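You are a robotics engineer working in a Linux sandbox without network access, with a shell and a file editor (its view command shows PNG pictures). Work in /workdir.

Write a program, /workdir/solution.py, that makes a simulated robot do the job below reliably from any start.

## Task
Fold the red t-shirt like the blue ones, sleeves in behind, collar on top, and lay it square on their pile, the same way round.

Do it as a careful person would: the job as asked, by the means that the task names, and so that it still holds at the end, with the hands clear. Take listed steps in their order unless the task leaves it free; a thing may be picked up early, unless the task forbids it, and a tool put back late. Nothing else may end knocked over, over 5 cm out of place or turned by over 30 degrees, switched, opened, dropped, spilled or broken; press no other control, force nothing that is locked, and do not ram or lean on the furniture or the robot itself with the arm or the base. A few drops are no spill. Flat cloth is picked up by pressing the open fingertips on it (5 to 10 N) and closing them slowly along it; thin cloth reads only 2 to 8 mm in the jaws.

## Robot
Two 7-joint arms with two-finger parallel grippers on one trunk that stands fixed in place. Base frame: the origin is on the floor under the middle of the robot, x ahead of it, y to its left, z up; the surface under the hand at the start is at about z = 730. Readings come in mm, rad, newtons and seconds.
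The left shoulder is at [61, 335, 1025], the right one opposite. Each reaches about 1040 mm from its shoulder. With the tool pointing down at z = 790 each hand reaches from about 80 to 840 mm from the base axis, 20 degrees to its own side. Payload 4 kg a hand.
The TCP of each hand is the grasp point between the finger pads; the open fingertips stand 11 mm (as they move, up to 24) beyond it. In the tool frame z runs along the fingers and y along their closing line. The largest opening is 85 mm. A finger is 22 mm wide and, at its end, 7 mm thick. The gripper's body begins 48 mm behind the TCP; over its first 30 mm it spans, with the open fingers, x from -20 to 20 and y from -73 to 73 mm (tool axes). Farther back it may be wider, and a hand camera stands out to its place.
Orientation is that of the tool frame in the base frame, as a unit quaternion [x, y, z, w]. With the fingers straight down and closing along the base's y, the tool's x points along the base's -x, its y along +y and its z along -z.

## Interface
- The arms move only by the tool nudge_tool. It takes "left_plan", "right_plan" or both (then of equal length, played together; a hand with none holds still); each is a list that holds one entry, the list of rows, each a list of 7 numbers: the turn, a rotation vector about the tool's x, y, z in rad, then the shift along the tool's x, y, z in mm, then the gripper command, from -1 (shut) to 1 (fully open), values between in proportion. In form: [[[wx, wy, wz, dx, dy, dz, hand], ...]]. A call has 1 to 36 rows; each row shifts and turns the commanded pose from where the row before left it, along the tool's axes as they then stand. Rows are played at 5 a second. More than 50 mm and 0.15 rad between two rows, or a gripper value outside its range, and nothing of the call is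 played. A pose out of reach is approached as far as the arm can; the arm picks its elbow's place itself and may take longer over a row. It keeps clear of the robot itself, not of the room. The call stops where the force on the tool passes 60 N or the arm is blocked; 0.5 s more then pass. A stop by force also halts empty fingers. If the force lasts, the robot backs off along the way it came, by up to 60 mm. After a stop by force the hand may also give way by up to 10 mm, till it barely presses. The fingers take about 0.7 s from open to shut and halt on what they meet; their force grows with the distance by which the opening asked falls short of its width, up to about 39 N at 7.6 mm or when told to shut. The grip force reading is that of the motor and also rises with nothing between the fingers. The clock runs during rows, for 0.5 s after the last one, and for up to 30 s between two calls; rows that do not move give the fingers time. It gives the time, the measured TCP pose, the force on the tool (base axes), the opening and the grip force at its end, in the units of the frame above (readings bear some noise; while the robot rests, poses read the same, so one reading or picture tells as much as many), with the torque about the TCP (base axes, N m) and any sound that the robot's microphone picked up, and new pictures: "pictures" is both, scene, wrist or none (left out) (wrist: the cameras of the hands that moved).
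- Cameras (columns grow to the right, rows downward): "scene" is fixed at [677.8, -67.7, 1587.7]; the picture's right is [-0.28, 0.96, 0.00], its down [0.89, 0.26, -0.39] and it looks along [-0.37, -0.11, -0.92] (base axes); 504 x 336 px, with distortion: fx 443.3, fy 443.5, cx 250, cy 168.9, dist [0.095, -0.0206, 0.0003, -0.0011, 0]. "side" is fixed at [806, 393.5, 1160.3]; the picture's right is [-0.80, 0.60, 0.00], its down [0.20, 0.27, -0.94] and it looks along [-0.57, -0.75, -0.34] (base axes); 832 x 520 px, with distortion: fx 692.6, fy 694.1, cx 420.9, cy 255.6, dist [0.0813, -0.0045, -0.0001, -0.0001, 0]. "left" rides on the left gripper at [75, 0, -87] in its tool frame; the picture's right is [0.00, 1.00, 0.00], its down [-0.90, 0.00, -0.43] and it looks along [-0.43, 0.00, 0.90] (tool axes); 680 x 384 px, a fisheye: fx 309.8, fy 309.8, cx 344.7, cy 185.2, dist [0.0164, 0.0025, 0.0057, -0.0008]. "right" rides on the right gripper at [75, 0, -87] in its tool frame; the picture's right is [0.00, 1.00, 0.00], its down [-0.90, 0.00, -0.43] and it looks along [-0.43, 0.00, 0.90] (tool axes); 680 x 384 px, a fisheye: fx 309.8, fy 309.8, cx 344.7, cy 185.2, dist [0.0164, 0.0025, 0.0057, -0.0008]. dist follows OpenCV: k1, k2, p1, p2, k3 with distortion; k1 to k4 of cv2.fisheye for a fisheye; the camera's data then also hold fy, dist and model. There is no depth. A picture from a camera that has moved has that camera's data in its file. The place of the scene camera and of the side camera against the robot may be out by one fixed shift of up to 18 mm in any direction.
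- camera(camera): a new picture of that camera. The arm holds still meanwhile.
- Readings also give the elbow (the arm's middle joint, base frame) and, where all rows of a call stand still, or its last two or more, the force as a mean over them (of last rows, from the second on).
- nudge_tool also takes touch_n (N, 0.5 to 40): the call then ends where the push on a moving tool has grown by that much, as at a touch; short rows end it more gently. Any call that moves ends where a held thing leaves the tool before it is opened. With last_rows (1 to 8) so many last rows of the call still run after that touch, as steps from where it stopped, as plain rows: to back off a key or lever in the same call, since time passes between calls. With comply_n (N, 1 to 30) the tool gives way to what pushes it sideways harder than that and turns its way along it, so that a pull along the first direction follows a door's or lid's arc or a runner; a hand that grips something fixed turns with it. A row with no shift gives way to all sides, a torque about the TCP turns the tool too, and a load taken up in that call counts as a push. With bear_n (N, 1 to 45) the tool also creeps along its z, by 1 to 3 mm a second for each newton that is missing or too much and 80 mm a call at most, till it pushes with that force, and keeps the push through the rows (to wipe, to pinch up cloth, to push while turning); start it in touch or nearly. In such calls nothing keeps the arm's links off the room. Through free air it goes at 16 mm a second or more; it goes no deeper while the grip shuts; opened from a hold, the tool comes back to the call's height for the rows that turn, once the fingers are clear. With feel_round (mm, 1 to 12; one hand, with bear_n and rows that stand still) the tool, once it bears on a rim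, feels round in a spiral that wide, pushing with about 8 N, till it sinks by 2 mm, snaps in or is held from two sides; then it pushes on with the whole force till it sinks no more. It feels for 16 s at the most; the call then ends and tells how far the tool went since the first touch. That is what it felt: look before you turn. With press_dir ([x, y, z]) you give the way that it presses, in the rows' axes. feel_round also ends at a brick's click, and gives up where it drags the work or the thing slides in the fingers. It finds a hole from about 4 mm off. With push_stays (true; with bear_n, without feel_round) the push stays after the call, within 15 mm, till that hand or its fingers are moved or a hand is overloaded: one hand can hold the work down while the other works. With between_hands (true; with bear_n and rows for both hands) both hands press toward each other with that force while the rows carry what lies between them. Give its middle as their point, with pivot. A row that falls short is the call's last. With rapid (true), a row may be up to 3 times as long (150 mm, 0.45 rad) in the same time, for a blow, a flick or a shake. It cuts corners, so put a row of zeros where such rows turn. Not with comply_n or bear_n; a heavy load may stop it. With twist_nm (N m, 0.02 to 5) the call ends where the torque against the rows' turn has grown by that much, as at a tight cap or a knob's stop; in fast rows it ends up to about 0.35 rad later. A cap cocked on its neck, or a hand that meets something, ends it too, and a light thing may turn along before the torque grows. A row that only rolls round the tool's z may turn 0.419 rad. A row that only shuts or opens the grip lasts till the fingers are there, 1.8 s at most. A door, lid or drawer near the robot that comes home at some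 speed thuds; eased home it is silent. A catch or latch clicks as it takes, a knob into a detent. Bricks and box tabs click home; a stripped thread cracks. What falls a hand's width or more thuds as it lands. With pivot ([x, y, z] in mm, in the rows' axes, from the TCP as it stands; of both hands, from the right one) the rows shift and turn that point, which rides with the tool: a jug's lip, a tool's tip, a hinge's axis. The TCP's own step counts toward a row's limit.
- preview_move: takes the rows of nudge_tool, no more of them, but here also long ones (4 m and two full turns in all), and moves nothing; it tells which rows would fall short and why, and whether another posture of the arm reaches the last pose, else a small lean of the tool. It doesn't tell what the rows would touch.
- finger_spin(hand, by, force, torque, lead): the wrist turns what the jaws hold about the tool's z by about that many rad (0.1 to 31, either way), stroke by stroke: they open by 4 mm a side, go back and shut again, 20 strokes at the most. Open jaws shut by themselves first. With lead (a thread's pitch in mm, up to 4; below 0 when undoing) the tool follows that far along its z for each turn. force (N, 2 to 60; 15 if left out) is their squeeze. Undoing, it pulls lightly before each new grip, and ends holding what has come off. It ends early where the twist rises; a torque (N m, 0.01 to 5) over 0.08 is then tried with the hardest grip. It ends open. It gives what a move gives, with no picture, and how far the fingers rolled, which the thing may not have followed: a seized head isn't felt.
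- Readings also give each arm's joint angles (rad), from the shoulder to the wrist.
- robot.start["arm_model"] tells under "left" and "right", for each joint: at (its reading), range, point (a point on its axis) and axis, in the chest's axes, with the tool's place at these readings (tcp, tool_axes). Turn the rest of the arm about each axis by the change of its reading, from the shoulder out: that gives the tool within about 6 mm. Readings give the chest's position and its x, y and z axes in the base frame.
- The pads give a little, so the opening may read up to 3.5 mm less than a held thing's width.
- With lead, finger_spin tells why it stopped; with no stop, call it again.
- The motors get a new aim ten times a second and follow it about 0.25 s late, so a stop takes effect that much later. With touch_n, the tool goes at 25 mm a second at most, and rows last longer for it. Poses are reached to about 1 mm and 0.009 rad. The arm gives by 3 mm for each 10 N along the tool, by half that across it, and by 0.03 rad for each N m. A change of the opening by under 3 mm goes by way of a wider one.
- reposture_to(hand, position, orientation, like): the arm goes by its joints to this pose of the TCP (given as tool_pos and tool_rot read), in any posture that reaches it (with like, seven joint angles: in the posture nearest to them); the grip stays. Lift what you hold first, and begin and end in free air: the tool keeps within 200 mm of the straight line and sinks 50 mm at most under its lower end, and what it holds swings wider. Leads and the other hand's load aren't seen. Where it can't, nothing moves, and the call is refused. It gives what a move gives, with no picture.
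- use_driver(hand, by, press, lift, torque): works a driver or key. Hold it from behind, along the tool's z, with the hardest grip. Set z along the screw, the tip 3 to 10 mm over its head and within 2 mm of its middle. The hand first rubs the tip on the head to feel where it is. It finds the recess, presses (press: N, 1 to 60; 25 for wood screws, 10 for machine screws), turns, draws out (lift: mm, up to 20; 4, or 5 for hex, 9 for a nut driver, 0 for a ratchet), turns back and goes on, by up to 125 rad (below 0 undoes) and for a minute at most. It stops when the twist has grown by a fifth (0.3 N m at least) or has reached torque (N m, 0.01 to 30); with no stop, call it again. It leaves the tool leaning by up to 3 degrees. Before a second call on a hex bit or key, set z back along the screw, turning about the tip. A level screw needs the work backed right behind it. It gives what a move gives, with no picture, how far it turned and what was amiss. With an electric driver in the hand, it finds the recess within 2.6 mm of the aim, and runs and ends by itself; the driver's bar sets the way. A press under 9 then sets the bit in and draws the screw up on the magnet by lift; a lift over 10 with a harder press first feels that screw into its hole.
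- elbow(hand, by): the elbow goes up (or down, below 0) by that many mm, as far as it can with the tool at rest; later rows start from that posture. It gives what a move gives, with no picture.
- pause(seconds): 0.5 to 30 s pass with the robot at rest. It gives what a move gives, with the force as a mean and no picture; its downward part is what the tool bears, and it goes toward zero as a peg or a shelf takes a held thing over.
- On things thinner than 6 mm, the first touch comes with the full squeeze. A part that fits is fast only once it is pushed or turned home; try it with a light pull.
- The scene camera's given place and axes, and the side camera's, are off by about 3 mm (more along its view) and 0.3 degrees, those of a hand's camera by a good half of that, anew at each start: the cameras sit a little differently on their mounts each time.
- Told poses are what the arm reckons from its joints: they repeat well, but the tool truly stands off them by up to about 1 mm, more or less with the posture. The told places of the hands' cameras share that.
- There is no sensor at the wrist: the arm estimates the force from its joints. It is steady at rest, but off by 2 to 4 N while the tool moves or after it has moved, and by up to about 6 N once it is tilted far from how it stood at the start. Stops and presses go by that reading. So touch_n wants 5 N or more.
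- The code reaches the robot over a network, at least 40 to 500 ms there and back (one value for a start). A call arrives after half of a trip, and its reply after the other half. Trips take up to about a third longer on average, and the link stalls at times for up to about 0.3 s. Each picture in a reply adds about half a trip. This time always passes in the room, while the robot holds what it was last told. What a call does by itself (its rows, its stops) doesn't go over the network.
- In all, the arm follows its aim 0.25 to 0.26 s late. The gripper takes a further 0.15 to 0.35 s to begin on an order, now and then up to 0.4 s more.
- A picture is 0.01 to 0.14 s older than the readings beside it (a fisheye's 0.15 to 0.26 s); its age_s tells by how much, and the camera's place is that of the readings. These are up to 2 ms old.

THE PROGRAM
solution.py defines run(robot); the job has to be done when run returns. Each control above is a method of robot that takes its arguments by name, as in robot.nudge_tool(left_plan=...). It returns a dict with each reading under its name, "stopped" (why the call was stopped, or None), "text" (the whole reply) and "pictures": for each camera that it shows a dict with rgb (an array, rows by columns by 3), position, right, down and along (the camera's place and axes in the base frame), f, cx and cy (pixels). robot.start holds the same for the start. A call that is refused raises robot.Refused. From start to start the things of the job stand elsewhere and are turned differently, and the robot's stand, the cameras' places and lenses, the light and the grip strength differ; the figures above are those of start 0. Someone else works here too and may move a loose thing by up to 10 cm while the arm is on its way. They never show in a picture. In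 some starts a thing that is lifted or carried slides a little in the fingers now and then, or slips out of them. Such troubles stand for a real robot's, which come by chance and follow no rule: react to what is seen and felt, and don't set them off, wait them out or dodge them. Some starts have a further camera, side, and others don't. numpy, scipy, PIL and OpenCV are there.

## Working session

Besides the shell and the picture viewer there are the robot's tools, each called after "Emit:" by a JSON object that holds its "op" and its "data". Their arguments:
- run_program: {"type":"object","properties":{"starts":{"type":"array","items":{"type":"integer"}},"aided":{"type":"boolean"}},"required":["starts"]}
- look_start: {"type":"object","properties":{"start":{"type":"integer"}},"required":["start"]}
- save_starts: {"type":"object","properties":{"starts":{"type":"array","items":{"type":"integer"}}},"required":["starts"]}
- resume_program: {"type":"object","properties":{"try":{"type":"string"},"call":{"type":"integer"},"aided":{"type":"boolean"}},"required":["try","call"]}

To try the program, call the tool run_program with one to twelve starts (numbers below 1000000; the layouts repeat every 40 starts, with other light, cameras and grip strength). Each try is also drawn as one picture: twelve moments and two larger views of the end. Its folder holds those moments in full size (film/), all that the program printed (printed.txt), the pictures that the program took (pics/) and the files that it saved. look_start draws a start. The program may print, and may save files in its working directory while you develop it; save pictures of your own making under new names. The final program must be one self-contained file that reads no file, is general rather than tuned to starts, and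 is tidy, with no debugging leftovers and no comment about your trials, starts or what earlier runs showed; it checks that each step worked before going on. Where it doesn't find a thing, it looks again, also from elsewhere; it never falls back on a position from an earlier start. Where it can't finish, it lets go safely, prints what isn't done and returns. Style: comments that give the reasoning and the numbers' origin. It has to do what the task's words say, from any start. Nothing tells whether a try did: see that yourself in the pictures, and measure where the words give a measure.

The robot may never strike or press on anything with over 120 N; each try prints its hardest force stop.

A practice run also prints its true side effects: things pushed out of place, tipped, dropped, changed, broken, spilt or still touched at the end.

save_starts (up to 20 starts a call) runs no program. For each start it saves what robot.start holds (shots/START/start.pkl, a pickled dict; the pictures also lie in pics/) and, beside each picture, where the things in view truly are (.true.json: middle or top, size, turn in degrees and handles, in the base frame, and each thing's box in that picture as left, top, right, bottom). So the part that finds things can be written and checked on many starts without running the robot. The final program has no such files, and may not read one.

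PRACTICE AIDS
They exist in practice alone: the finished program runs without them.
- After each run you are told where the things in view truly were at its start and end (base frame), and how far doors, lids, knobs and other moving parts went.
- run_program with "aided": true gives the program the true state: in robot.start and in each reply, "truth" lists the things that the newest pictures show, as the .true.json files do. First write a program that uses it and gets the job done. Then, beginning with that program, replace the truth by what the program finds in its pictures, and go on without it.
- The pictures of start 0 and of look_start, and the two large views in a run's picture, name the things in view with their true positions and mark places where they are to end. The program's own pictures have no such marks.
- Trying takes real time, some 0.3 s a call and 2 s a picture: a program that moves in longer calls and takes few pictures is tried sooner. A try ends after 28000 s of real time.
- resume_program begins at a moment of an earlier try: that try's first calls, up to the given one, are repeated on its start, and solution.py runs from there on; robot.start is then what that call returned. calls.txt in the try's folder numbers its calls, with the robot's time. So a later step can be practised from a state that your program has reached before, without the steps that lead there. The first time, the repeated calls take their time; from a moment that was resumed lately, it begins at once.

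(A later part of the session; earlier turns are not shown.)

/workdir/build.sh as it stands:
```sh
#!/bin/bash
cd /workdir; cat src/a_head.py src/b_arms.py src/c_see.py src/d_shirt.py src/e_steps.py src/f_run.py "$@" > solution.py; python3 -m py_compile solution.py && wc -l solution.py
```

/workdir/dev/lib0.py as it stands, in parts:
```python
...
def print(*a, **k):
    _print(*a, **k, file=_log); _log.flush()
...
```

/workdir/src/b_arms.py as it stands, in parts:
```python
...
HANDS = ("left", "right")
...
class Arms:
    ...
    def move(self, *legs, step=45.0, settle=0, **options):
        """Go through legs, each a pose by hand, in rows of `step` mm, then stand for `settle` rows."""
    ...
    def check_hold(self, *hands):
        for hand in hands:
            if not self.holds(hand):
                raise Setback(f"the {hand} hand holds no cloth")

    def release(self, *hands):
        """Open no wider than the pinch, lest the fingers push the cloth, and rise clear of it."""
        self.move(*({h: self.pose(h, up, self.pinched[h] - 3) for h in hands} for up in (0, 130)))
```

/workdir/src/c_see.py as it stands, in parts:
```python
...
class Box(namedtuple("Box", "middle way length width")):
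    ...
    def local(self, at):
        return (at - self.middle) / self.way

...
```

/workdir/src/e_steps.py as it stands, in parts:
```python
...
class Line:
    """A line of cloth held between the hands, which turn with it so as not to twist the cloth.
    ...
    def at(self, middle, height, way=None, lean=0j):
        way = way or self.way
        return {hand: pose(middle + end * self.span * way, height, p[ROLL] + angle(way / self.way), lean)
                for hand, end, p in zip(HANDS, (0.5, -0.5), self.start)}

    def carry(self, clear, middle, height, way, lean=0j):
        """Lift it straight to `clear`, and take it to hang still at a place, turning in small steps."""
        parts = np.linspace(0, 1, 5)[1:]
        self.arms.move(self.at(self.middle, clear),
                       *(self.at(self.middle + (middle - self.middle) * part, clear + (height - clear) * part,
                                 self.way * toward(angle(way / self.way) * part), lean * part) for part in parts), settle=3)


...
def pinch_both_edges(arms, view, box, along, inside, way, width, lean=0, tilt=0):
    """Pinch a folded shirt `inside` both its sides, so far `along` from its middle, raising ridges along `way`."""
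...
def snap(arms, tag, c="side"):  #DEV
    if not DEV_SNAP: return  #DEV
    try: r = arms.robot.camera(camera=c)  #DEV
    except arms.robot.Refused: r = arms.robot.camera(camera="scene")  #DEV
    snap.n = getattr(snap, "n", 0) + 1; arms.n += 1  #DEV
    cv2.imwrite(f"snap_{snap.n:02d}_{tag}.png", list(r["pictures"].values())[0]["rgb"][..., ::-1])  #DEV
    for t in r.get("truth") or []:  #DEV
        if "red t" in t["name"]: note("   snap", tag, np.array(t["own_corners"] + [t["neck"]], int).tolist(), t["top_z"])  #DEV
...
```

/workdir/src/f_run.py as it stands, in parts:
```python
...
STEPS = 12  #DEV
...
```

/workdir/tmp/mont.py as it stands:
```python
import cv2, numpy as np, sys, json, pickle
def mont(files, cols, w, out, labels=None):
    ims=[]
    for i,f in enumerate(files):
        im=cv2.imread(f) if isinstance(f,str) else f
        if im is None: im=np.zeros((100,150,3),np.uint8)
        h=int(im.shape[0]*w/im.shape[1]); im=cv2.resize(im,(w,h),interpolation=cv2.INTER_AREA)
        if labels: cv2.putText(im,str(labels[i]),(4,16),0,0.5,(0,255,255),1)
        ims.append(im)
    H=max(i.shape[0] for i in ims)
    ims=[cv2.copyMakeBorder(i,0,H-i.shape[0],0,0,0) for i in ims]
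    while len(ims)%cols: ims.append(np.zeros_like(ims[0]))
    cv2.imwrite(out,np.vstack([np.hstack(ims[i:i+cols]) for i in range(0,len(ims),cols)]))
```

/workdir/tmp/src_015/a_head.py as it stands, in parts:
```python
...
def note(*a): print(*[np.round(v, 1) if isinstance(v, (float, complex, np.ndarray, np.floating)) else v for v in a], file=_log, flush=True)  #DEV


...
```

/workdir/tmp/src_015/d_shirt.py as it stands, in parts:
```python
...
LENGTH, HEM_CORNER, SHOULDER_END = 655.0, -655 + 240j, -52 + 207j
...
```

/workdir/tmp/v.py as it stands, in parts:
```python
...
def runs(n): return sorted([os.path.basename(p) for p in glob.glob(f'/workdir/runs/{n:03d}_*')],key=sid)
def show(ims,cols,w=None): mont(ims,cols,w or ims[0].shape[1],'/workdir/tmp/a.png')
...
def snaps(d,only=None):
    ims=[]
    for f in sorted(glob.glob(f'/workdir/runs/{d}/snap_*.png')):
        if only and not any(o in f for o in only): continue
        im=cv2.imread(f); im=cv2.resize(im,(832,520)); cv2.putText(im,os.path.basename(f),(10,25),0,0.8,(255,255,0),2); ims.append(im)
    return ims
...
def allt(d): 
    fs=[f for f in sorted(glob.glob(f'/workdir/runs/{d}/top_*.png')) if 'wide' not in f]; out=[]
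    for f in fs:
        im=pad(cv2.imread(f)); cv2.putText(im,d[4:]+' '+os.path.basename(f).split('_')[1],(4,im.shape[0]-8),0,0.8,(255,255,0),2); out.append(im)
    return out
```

View /workdir/tmp/a.png

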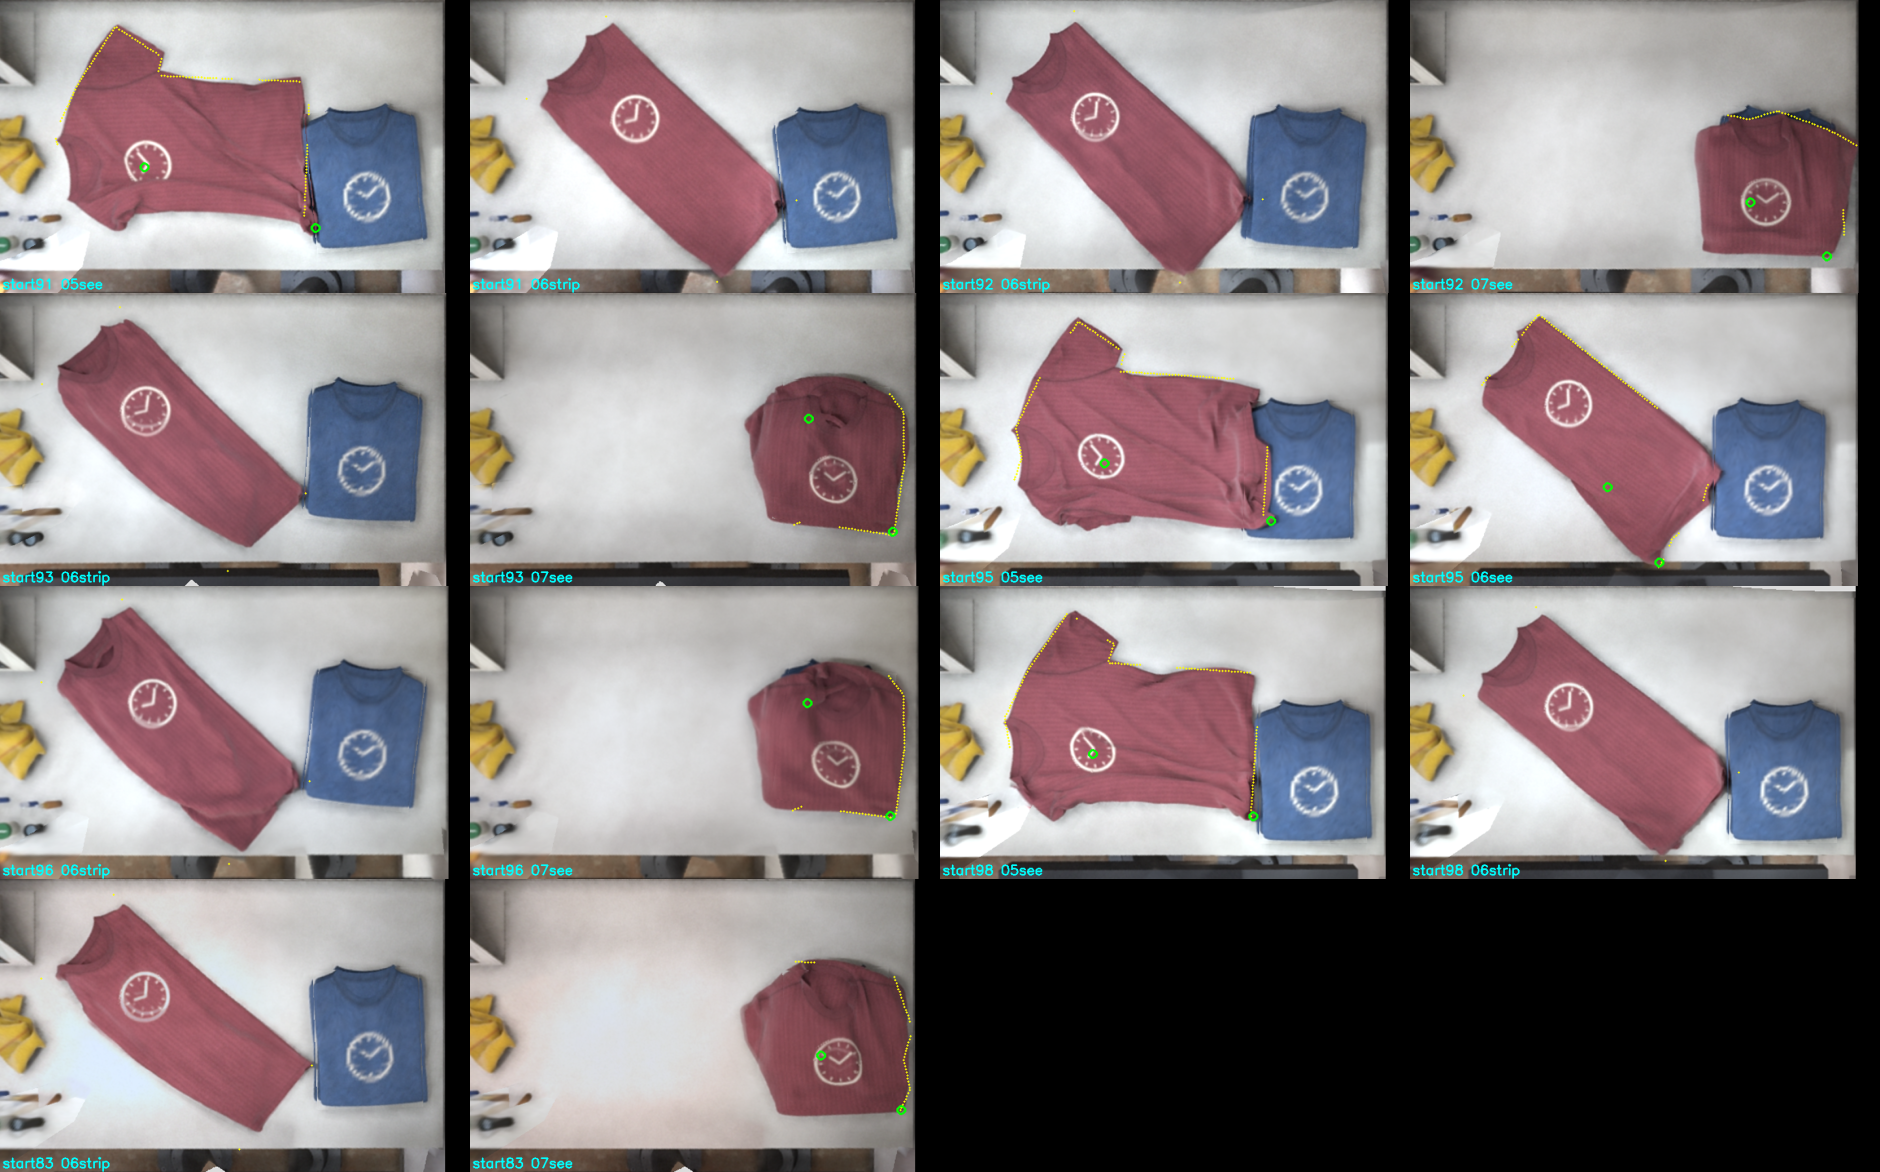

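```bash
cd /workdir; cat > dev/expE.py <<'EOF'
DEV_STOP = (open_out, turn_over, fold_lengthwise, fold_across, draw_square); STEPS = 2
def lay_on_pile(arms, bench, view, packet):
    pile, top = bench.pile, bench.pile_top
    line = pinch_both_edges(arms, view, packet, packet.length / 2 - 50, 28, packet.way, 44)
    way = pile.way * line.way / packet.way
    u = packet.length / 2 - packet.local(line.middle).real
    end = pile.middle + pile.way * complex(pile.length / 2 - u, packet.local(line.middle).imag)
    hang = LENGTH - u
    upper = pile.length - u
    note("u", u, "span", line.span)
    arms.move(line.at(line.middle - packet.way * 120, 300), line.at(line.middle - packet.way * 200, 540), settle=2)
    snap(arms, "peel")
    line = Line(arms)
    first = end - pile.way * (upper - (hang - upper) + 25)
    line.carry(top + hang + 30, first, top + hang + 30, way)
    snap(arms, "hang"); snap(arms, "hang2", "scene")
    turning = end - pile.way * (upper + 25)
    arms.move(line.at(first, top + hang - 10, way), line.at(turning, top + upper + 25, way), step=28)
    snap(arms, "turn")
    arms.move(line.at(end - pile.way * 25, top + 45, way), {**line.at(end, top + 22, way), "step": 14}, step=28)
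    arms.check_hold(*HANDS)
    arms.release(*HANDS)
    snap(arms, "laid")
EOF
./build.sh dev/expE.py
```

```text
1154 solution.py
```

Emit:
{"op": "resume_program", "data": {"try": "022_start91", "call": 75, "aided": true}}

```text
start 91: the program ran to its end; ended at 300 s after 28 calls; force stops 0; side effects: none; picture: runs/025_start91/film.png
truly, at the start (base frame, mm): red t-shirt middle [536.0, 109.0, 769.0], its own corners (two of the hem, then the upper outer ends) [[460.0, 1.0, 732.0], [505.0, 70.0, 732.0], [598.0, 78.0, 731.0], [398.0, 66.0, 731.0]], the middle of its top edge [579.0, 223.0, 732.0], 14% lying open; folded blue t-shirt middle [491.0, -278.0, 759.0], turned -84.0 degrees; folded blue t-shirt middle [506.0, -267.0, 739.0], turned -87.0 degrees; winding key middle [381.0, 520.0, 774.0], turned -90.0 degrees; blue cell middle [381.0, 580.0, 755.0], turned -90.0 degrees; eye loupe middle [316.0, 570.0, 748.0], turned -90.0 degrees
truly, at the end (base frame, mm): red t-shirt middle [455.0, -289.0, 779.0], its own corners (two of the hem, then the upper outer ends) [[526.0, -104.0, 756.0], [591.0, -413.0, 749.0], [462.0, -351.0, 795.0], [405.0, -144.0, 770.0]], the middle of its top edge [641.0, -257.0, 771.0], 34% lying open; folded blue t-shirt middle [491.0, -278.0, 759.0], turned -84.0 degrees; folded blue t-shirt middle [506.0, -267.0, 739.0], turned -87.0 degrees
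```

```bash
cd /workdir; cat > tmp/s.py <<'EOF'
import sys
exec(open('/workdir/tmp/v.py').read())
d=runs(int(sys.argv[1]))[0] if sys.argv[1].isdigit() else sys.argv[1]
k=int(sys.argv[2]) if len(sys.argv)>2 else 1
ims=snaps(d)+(allt(d)[-k:] if k else [])
show(ims,3,620)
L=open(f'/workdir/runs/{d}/log.txt').read().split('\n')
i=next((i for i,l in enumerate(L) if l.startswith('STEP')),0)
print('\n'.join(l[:190] for l in L[i:] if 'MATCH' not in l and 'corner flat' not in l))
EOF
python3 tmp/s.py 25
```

```text
STEP lay_on_pile
  #13 nudge t=261.6 real=58 L(526,288,15) r42 l0 o44.3 F1 sw6 R(685,115,15) r43 l12 o44.3 F2 sw13 ey-116
  #14 nudge t=265.8 real=101 L(529,286,4) r42 l1 o7.6 F8 sw5 R(688,121,8) r43 l13 o4.8 F8 sw12 ey-112
u 47.3 span 228.3
  #15 nudge t=270.1 real=140 L(385,149,535) r43 l13 o4.0 F1 sw2 R(543,-15,534) r43 l22 o4.8 F1 sw9 ey-233
   snap peel [[446, 153, 731], [552, 92, 732], [505, 2, 1096], [395, 185, 1033], [477, 90, 1264]] 1281.0
  #17 nudge t=274.9 real=177 L(559,-156,671) r5 l54 o4.0 F5 sw13 R(583,-383,671) r4 l38 o4.4 F2 sw3 ey-341
   snap hang [[527, -122, 755], [587, -384, 782], [563, -343, 1229], [614, -156, 1165], [593, -260, 1408]] 1426.0
   snap hang2 [[528, -123, 755], [589, -392, 782], [564, -344, 1228], [614, -157, 1165], [593, -260, 1408]] 1426.0
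  #20 nudge t=279.2 real=214 L(267,-180,372) r4 l0 o4.0 F3 sw18 R(289,-408,372) r5 l0 o4.4 F1 sw13 ey-324
   snap turn [[524, -122, 749], [590, -415, 747], [270, -374, 939], [325, -166, 878], [300, -283, 1097]] 1119.0
  #22 nudge t=283.9 real=259 L(606,-151,54) r4 l4 o4.0 F2 sw13 R(628,-378,54) r4 l0 o4.4 F1 sw9 ey-350
  #23 nudge t=286.1 real=270 L(605,-151,182) r5 l10 o40.7 F1 sw14 R(628,-378,183) r4 l0 o41.6 F1 sw8 ey-348
   snap laid [[526, -104, 756], [591, -413, 749], [462, -351, 795], [405, -144, 770], [641, -257, 771]] 807.0
  #25 nudge t=290.1 real=274 L(380,238,391) r-17 l19 o85.3 F1 sw5 R(628,-378,182) r4 l0 o41.6 F2 sw8 ey-348
  #26 repos t=294.3 real=278 L(380,238,391) r-17 l19 o85.3 F2 sw6 R(319,-282,393) r11 l19 o41.6 F1 sw21 ey-345
  #27 nudge t=296.1 real=281 L(378,235,392) r-17 l19 o85.3 F1 sw7 R(319,-282,392) r12 l19 o84.8 F2 sw20 ey-346
     truth [[526, -104, 756], [591, -413, 749], [462, -351, 795], [405, -144, 770], [641, -257, 771]] 0.3 807.0
  #28 nudge t=299.5 real=285 L(706,233,393) r-9 l19 o85.3 F1 sw2 R(629,-278,393) r6 l19 o84.8 F2 sw5 ey-325
     truth [[526, -104, 756], [591, -413, 749], [462, -351, 795], [405, -144, 770], [641, -257, 771]] 0.3 807.0
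pile (482.9-274.9j) 4.6
SEE box (484.8-284.1j) 1.9 373.3 351.3 fills 84.3 print off (1.9-12.4j) 100.0
SEE box (481-290.9j) -0.0 382.0 372.0 fills 82.1 print off (4.3-8.7j) 95.8
```

View /workdir/tmp/a.png

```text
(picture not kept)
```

```bash
cd /workdir; python3 -c "
exec(open('tmp/v.py').read())
d='025_start91'
import glob
fs=sorted(glob.glob(f'runs/{d}/snap_*.png'))
ims=[]
for f,(x,y) in zip([fs[0],fs[1],fs[3],fs[4]],[(200,200),(300,120),(330,140),(330,160)]):
    im=cv2.imread(f)[y:y+300,x:x+420]; ims.append(cv2.resize(im,None,fx=2,fy=2,interpolation=cv2.INTER_CUBIC))
show(ims,2,840)
"
```

```text
(no output)
```

View /workdir/tmp/a.png

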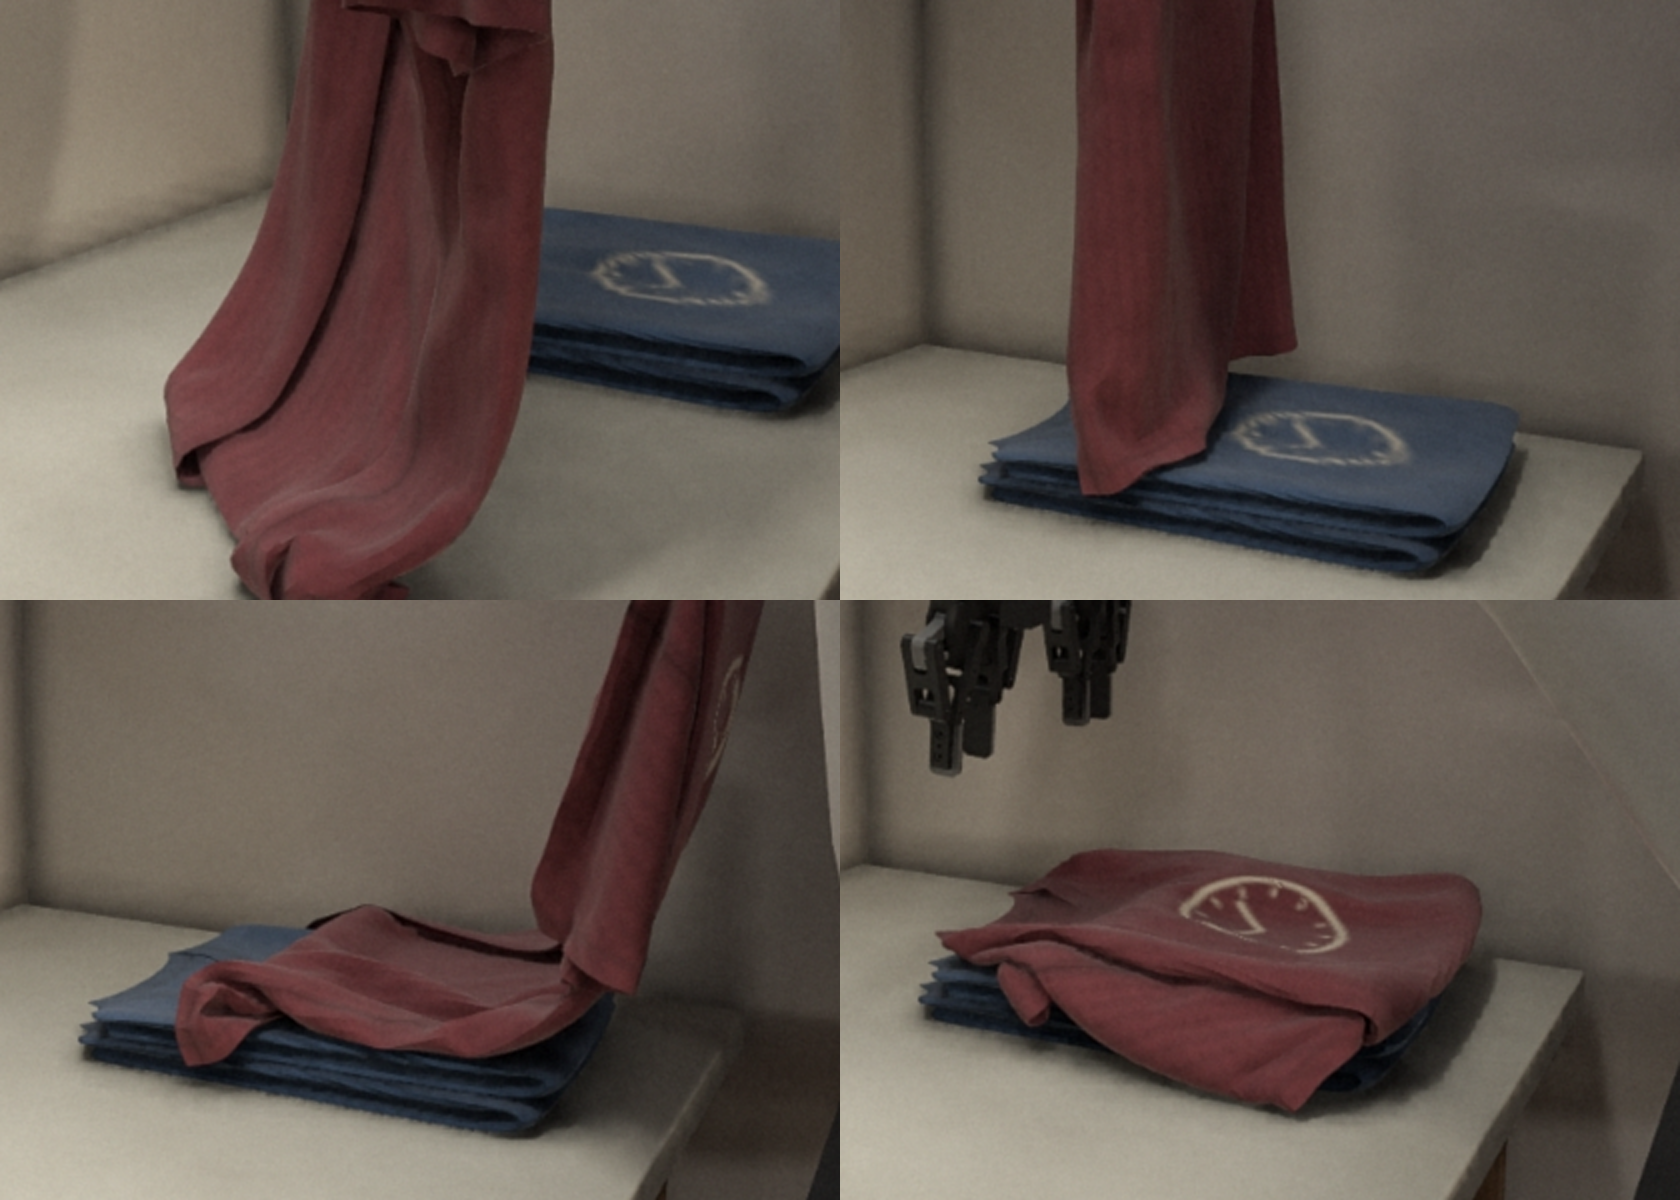

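```bash
cd /workdir; for f in dev/exp[B-D].py; do echo "== $f"; cat $f; done; for n in 16 17 18 19 20 21 22 23; do echo "$n: $(ls runs/0${n}_start91 | grep snap | tr '\n' ' ')"; done
```

```text
== dev/expB.py


def snap(arms, tag, cams=("side",)):
    for c in cams:
        try:
            r = arms.robot.camera(camera=c)
        except arms.robot.Refused:
            r = arms.robot.camera(camera="scene")
        snap.n = getattr(snap, "n", 0) + 1
        cv2.imwrite(f"snap_{snap.n:02d}_{tag}.png", list(r["pictures"].values())[0]["rgb"][..., ::-1])
        for t in r.get("truth") or []:
            if "red t" in t["name"]: note("   snap", tag, np.array(t["own_corners"] + [t["neck"]], int).tolist(), t["top_z"]); snap.t = t


def fold_across(arms, bench, view, strip):
    length = 355
    own = strip.local(view.places[view.red])
    fold = own.real.max() - length - 8
    across = own.imag[np.abs(own.real - fold) < 15]
    arms.pinch({hand: ridge(hand, strip.middle + strip.way * complex(fold, edge), -1j * strip.way)
                for hand, edge in zip(HANDS, (across.max() - 24, across.min() + 24))})
    line = Line(arms, stretch=5)
    w, m = strip.way, line.middle
    arms.move(line.at(m + w * 10, 40, line.way), line.at(m + w * 215, 262, line.way), step=30)
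    snap(arms, "up")
    arms.move(line.at(m + w * 100, 250, line.way), step=30)
    snap(arms, "roll1")
    arms.move(line.at(m - w * 20, 215, line.way), line.at(m - w * 155, 35, line.way), {**line.at(m - w * 170, 15, line.way), "step": 14}, step=28)
    arms.check_hold(*HANDS)
    arms.release(*HANDS)
    snap(arms, "folded")


def lay_on_pile(arms, bench, view, packet):
    pile = bench.pile
    own = packet.local(view.places[view.red])
    depth = 120
    grip = own.real.max() - depth
    across = own.imag[np.abs(own.real - grip) < 15]
    global PINCH
    for PINCH, inside, tilt in ((58.0, 42, 0), (50.0, 14, 12), (70.0, 10, 25)):
        spots = {hand: ridge(hand, packet.middle + packet.way * complex(grip, edge), packet.way) + pose(0, 0, 0, -tilt * s * 1j * packet.way)
                 for hand, edge, s in zip(HANDS, (across.max() - inside, across.min() + inside), (1, -1))}
        arms.pinch(spots)
        line = Line(arms, stretch=0)
        w, m = packet.way, line.middle
        arms.move(line.at(m - w * 40, 130, line.way))
        snap(arms, "lift")
        if min(c[2] for c in snap.t["own_corners"][:2]) > 765:
            break
        arms.move(line.at(m, 15, line.way), step=28)
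        arms.release(*HANDS)
    else:
        return
    hang = packet.length - depth
    arms.move(line.at(m - w * 150, hang + 70, line.way))
    snap(arms, "hang", ("side", "scene"))
    near = pile.middle - pile.way * packet.length / 2
    way = 1j * pile.way
    arms.move(line.at(near + pile.way * 10, hang + 70, way), settle=2)
    snap(arms, "over")
    arms.move(line.at(near + pile.way * 20, hang + 25, way), line.at(near + pile.way * (hang - 10), bench.pile_top + 40, way), step=28)
    snap(arms, "down")
    arms.move({**line.at(near + pile.way * hang, bench.pile_top + 17, way), "step": 14})
    arms.check_hold(*HANDS)
    arms.release(*HANDS)
    snap(arms, "laid", ("side", "scene"))


def run(robot):
    arms = Arms(robot)
    bench = Bench(arms)
    view, top = bench.survey()
    strip = folded(view, bench.pile, LENGTH)
    fold_across(arms, bench, view, strip)
    view, top = bench.survey()
    folded(view, bench.pile, 360)
    view.keep("packet")
    box = Box.around(view.places[view.red])
    way = max((box.way * 1j ** k for k in range(4)), key=lambda w: (w / strip.way).real)
    own = (view.places[view.red] - box.middle) / way
    packet = Box(box.middle, way, np.ptp(own.real), np.ptp(own.imag))
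    note("packet", packet.middle, angle(way), packet.length, packet.width)
    lay_on_pile(arms, bench, view, packet)
    for hand in HANDS:
        arms.stand_upright(hand, eye(hand, 400 + 1j * (SHOULDER[hand].imag + 60), 520))
    view, top = bench.survey()
    folded(top, bench.pile, 360)
    top.keep("end", [*bench.pile.corners()])
== dev/expC.py


def snap(arms, tag, cams=("side",)):
    for c in cams:
        try:
            r = arms.robot.camera(camera=c)
        except arms.robot.Refused:
            r = arms.robot.camera(camera="scene")
        snap.n = getattr(snap, "n", 0) + 1
        cv2.imwrite(f"snap_{snap.n:02d}_{tag}.png", list(r["pictures"].values())[0]["rgb"][..., ::-1])
        for t in r.get("truth") or []:
            if "red t" in t["name"]: note("   snap", tag, np.array(t["own_corners"] + [t["neck"]], int).tolist(), t["top_z"]); snap.t = t


def fold_across(arms, bench, view, strip):
    global PINCH
    PINCH = 50.0
    length = 365
    own = strip.local(view.places[view.red])
    fold = own.real.max() - length - 8
    across = own.imag[np.abs(own.real - fold) < 15]
    arms.pinch({hand: ridge(hand, strip.middle + strip.way * complex(fold, edge), -1j * strip.way)
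                for hand, edge in zip(HANDS, (across.max() - 28, across.min() + 28))})
    line = Line(arms, stretch=0)
    w, m = strip.way, line.middle
    arms.move(line.at(m + w * 5, 40, line.way), line.at(m + w * 120, 295, line.way), step=35)
    snap(arms, "up", ("side", "scene"))
    arms.move(line.at(m + w * 60, 265, line.way), line.at(m - w * 190, 35, line.way), {**line.at(m - w * 205, 15, line.way), "step": 14}, step=28)
    arms.check_hold(*HANDS)
    arms.release(*HANDS)
    snap(arms, "folded")


def lay_on_pile(arms, bench, view, packet):
    global PINCH
    PINCH = 56.0
    pile = bench.pile
    own = packet.local(view.places[view.red])
    depth = 130
    grip = own.real.max() - depth
    across = own.imag[np.abs(own.real - grip) < 15]
    arms.pinch({hand: ridge(hand, packet.middle + packet.way * complex(grip, edge), packet.way)
                for hand, edge in zip(HANDS, (across.max() - 42, across.min() + 42))})
    line = Line(arms, stretch=0)
    w, m = packet.way, line.middle
    hang = packet.length - depth
    def at(middle, height, way, lean):
        return {h: p + pose(0, 0, 0, lean * way / 1j) for h, p in line.at(middle, height, way).items()}
    way = 1j * pile.way
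    arms.move(at(m, 60, line.way, 10), at(m - w * 100, hang + 70, line.way, 42))
    snap(arms, "hang")
    near = pile.middle - pile.way * packet.length / 2
    arms.move(at(near + pile.way * 30, hang + 70, way, 42), settle=2)
    arms.move(at(near + pile.way * 35, hang + 25, way, 42), at(near + pile.way * (hang - 5), bench.pile_top + 45, way, 42), step=28)
    snap(arms, "down")
    arms.move({**at(near + pile.way * hang, bench.pile_top + 30, way, 12), "step": 14})
    snap(arms, "upright")
    arms.check_hold(*HANDS)
    arms.release(*HANDS)
    snap(arms, "laid", ("side",))


def run(robot):
    arms = Arms(robot)
    bench = Bench(arms)
    view, top = bench.survey()
    strip = folded(view, bench.pile, LENGTH)
    fold_across(arms, bench, view, strip)
    view, top = bench.survey()
    folded(view, bench.pile, 360)
    view.keep("packet")
    box = Box.around(view.places[view.red])
    way = max((box.way * 1j ** k for k in range(4)), key=lambda w: (w / strip.way).real)
    own = (view.places[view.red] - box.middle) / way
    packet = Box(box.middle, way, np.ptp(own.real), np.ptp(own.imag))
    note("packet", packet.middle, angle(way), packet.length, packet.width)
    lay_on_pile(arms, bench, view, packet)
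    for hand in HANDS:
        arms.stand_upright(hand, eye(hand, 400 + 1j * (SHOULDER[hand].imag + 60), 520))
    top = bench.pile_view(bench.look_over()[1::2], bench.pile_top + 18)
    folded(top, bench.pile, 360)
    top.keep("end", [*bench.pile.corners()])
== dev/expD.py


def snap(arms, tag, cams=("side",)):
    for c in cams:
        try:
            r = arms.robot.camera(camera=c)
        except arms.robot.Refused:
            r = arms.robot.camera(camera="scene")
        snap.n = getattr(snap, "n", 0) + 1
        cv2.imwrite(f"snap_{snap.n:02d}_{tag}.png", list(r["pictures"].values())[0]["rgb"][..., ::-1])
        for t in r.get("truth") or []:
            if "red t" in t["name"]: note("   snap", tag, np.array(t["own_corners"] + [t["neck"]], int).tolist(), t["top_z"]); snap.t = t


def fold_across(arms, bench, view, strip):
    global PINCH
    PINCH = 45.0
    length = 365
    own = strip.local(view.places[view.red])
    fold = own.real.max() - length - 8
    across = own.imag[np.abs(own.real - fold) < 15]
    arms.pinch({hand: ridge(hand, strip.middle + strip.way * complex(fold, edge), -1j * strip.way)
                for hand, edge in zip(HANDS, (across.max() - 28, across.min() + 28))})
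    line = Line(arms, stretch=0)
    w, m = strip.way, line.middle
    arms.move(line.at(m + w * 10, 40, line.way), line.at(m + w * 140, 165, line.way), line.at(m + w * 200, 165, line.way), step=35)
    snap(arms, "up")
    arms.move(line.at(m - w * 110, 165, line.way), step=35)
    snap(arms, "rolled")
    arms.move(line.at(m - w * 235, 35, line.way), {**line.at(m - w * 250, 15, line.way), "step": 14}, step=28)
    arms.check_hold(*HANDS)
    arms.release(*HANDS)
    snap(arms, "folded")


def lay_on_pile(arms, bench, view, packet):
    global PINCH
    PINCH = 56.0
    pile = bench.pile
    own = packet.local(view.places[view.red])
    depth = 148
    grip = own.real.max() - depth
    across = own.imag[np.abs(own.real - grip) < 15]
    arms.pinch({hand: ridge(hand, packet.middle + packet.way * complex(grip, edge), packet.way)
                for hand, edge in zip(HANDS, (across.max() - 42, across.min() + 42))})
    line = Line(arms, stretch=0)
    w, m = packet.way, line.middle
    hang = packet.length - depth
    def at(middle, height, way, lean):
        return {h: p + pose(0, 0, 0, lean * way / 1j) for h, p in line.at(middle, height, way).items()}
    way = 1j * pile.way
    arms.move(at(m, 60, line.way, 0), at(m - w * 60, hang + 70, line.way, 15))
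    snap(arms, "hang")
    end = pile.middle + pile.way * (packet.length / 2 - depth)
    t = bench.pile_top
    arms.move(at(end - pile.way * 110, hang + 70, way, 10), settle=1)
    arms.move(at(end - pile.way * 90, t + 200, way, 12), at(end + pile.way * 10, t + 105, way, 20), at(end + pile.way * 45, t + 95, way, 20), step=28)
    snap(arms, "down")
    arms.move(at(end + pile.way * 25, t + 55, way, 15), at(end, t + 25, way, 5), step=14)
    snap(arms, "upright")
    arms.check_hold(*HANDS)
    arms.release(*HANDS)
    snap(arms, "laid", ("side",))


def run(robot):
    arms = Arms(robot)
    bench = Bench(arms)
    view, top = bench.survey()
    strip = folded(view, bench.pile, LENGTH)
    fold_across(arms, bench, view, strip)
    view, top = bench.survey()
    folded(view, bench.pile, 360)
    view.keep("packet")
    box = Box.around(view.places[view.red])
    way = max((box.way * 1j ** k for k in range(4)), key=lambda w: (w / strip.way).real)
    own = (view.places[view.red] - box.middle) / way
    packet = Box(box.middle, way, np.ptp(own.real), np.ptp(own.imag))
    note("packet", packet.middle, angle(way), packet.length, packet.width)
    lay_on_pile(arms, bench, view, packet)
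    for hand in HANDS:
        arms.stand_upright(hand, eye(hand, 400 + 1j * (SHOULDER[hand].imag + 60), 520))
    top = bench.pile_view(bench.look_over()[1::2], bench.pile_top + 18)
    folded(top, bench.pile, 360)
    top.keep("end", [*bench.pile.corners()])
16: snap_01_up.png snap_02_roll1.png snap_03_roll2.png snap_04_folded.png snap_05_lift.png snap_06_hang.png snap_07_hang.png snap_08_over.png snap_09_down.png snap_10_laid.png snap_11_laid.png 
17: snap_01_up.png snap_02_roll1.png snap_03_folded.png snap_04_lift.png snap_05_hang.png snap_06_hang.png snap_07_over.png snap_08_down.png snap_09_laid.png snap_10_laid.png 
18: snap_01_up.png snap_02_up.png snap_03_folded.png snap_04_hang.png 
19: snap_01_up.png snap_02_rolled.png snap_03_folded.png snap_04_hang.png snap_05_down.png snap_06_upright.png snap_07_laid.png 
20: 
21: 
22: snap_01_hang.png snap_02_down.png snap_03_upright.png snap_04_laid.png 
23: 
```

```bash
cd /workdir; for n in 20 21; do echo "=== $n"; awk '/^def fold_across/,/^def lay_on_pile/' runs/0${n}_start91/solution.py | head -32; grep -v "^  #" runs/0${n}_start91/log.txt | uniq | cut -c1-150 | head -24; done; python3 -c "
exec(open('tmp/v.py').read())
ims=allt('020_start91')[:3]+allt('021_start91')[:3]+snaps('017_start91')[3:]
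show(ims,4,470)
"
```

```text
=== 20
def fold_across(arms, bench, view, strip):
    """Roll the strip's lower end in behind, in two goes: lifted over 200 mm, its side folds come undone."""
    first = strip.length > LENGTH - 60
    piece = 160 if first else strip.length - (bench.pile.length - 10)
    line = pinch_both_edges(arms, view, strip, piece - strip.length / 2, 26, -1j * strip.way, PINCH + 8)
    if first:
        # The hem must swing clear of the bench, or it stays pointing forward. The lean swings it in.
        path = [(piece - 30, piece + 15, 20), (piece - 70, piece - 10, 20), (15, 35, 5), (0, 15, 0)]
    else:
        # The hands pass over the first fold, and the piece between rolls onto the bench like a tank's track.
        path = [(-0.8 * piece, 0.8 * piece + 10, 0), (-1.2 * piece, 0.8 * piece + 10, 0), (-2 * piece, 30, 0), (-2 * piece - 10, 15, 0)]
    arms.move(line.at(line.middle, 35), *(line.at(line.middle + strip.way * along, height, lean=lean * strip.way)
                                         for along, height, lean in path), step=LAYING)
    arms.check_hold(*HANDS)
    arms.release(*HANDS)


def lay_on_pile(arms, bench, view, packet):
     truth [[267, -14, 732], [373, -96, 741], [668, 360, 737], [709, 259, 731], [782, 402, 732]] 0.6 785.0
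pile measured (490.6-275.1j) 5.5 364.6 276.8 top 32.0 sights 8
bench near 242.0 back 946.0 right -486.0 left 509.5
     truth [[267, -14, 732], [373, -96, 741], [668, 360, 737], [709, 259, 731], [782, 402, 732]] 0.6 785.0
pile (483-275.1j) 4.8
SEE box (460-41.1j) 0.0 442.0 212.0 fills 62.4 print off (-446+41.1j) 0.0
SEE box (556.5+171.4j) 46.0 687.0 296.2 fills 93.0 print off (-2.2-10.7j) 100.0
STEP fold_across
     truth [[441, 217, 732], [545, 71, 732], [658, 346, 736], [696, 244, 731], [773, 386, 732]] 0.4 772.0
pile (482.6-275j) 4.7
SEE box (518.6+5j) -0.0 320.0 120.0 fills 61.7 print off (-443.6-5j) 0.0
SEE box (601.1+219.6j) 44.0 521.4 293.7 fills 92.3 print off (-4.5-9.9j) 100.0
STEP fold_across
     > the right upper arm leant on something, up to 20 N
     > stops so far: 1
     > stopped in row 9 (right hand): the arm was blocked (upper arm on something outside); the commanded pose is now the measured one
     truth [[372, 126, 742], [454, 0, 737], [411, 110, 737], [449, 23, 733], [520, 140, 732]] 0.3 789.0
SETBACK a move was stopped: stopped in row 9 (right hand): the arm was blocked (upper arm on something outside); the commanded pose is now the measure
     > stops so far: 1
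     > the right upper arm leant on something, up to 90 N
     > hardest press of base, trunk or arm so far: 89 N
     > stops so far: 2
     > stopped in row 3 (right hand): the arm was blocked (upper arm on something outside); the commanded pose is now the measured one
     truth [[372, 126, 742], [454, 0, 737], [411, 110, 737], [449, 23, 733], [520, 140, 732]] 0.3 789.0
=== 21
def fold_across(arms, bench, view, strip):
    """Pinch the strip up where its cross fold belongs, draw the hem end in, and roll it under.

    Lifted by much over 200 mm, the side folds would come undone.
    """
    line = pinch_both_edges(arms, view, strip, strip.length / 2 - bench.pile.length + 2, 26, -1j * strip.way, PINCH + 8)
    path = [(10, 40), (170, 195), (205, 195), (-35, 195), (-195, 35), (-210, 15)]
    arms.move(*(line.at(line.middle + strip.way * along, height) for along, height in path), step=LAYING)
    arms.check_hold(*HANDS)
    arms.release(*HANDS)


def lay_on_pile(arms, bench, view, packet):
     truth [[267, -14, 732], [373, -96, 741], [668, 360, 737], [709, 259, 731], [782, 402, 732]] 0.6 785.0
pile measured (490.5-275j) 5.4 364.3 277.2 top 32.1 sights 8
bench near 242.0 back 946.0 right -486.0 left 509.4
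     truth [[267, -14, 732], [373, -96, 741], [668, 360, 737], [709, 259, 731], [782, 402, 732]] 0.6 785.0
pile (483.1-273.5j) 4.9
SEE box (460.1-40.5j) -0.0 442.0 214.0 fills 62.6 print off (-446.1+40.5j) 0.0
SEE box (556.5+171.3j) 46.0 686.9 296.3 fills 93.0 print off (-2.1-10.7j) 100.0
STEP fold_across
     truth [[442, 141, 732], [543, 84, 732], [525, 201, 740], [568, 131, 740], [621, 244, 732]] 0.3 769.0
pile (482.5-273.3j) 5.0
SEE box (493.5-20.3j) 0.0 382.0 174.0 fills 45.0 print off (-449.5+20.3j) 0.0
SEE box (514.9+123.8j) 48.3 358.0 312.9 fills 87.9 print off (1.1-7.3j) 99.6
   corner flat 0.0 off 0.0 turn 0.0
MATCH score 43.0 way 50.3 side 1 corner 0 shoulder (-47.6+142.6j) front 99.6 {'hem': 0, 'side': 0, 'armpit': 0, 'cuff': 0, 'sleeve': 0, 'shoulder': 76
```

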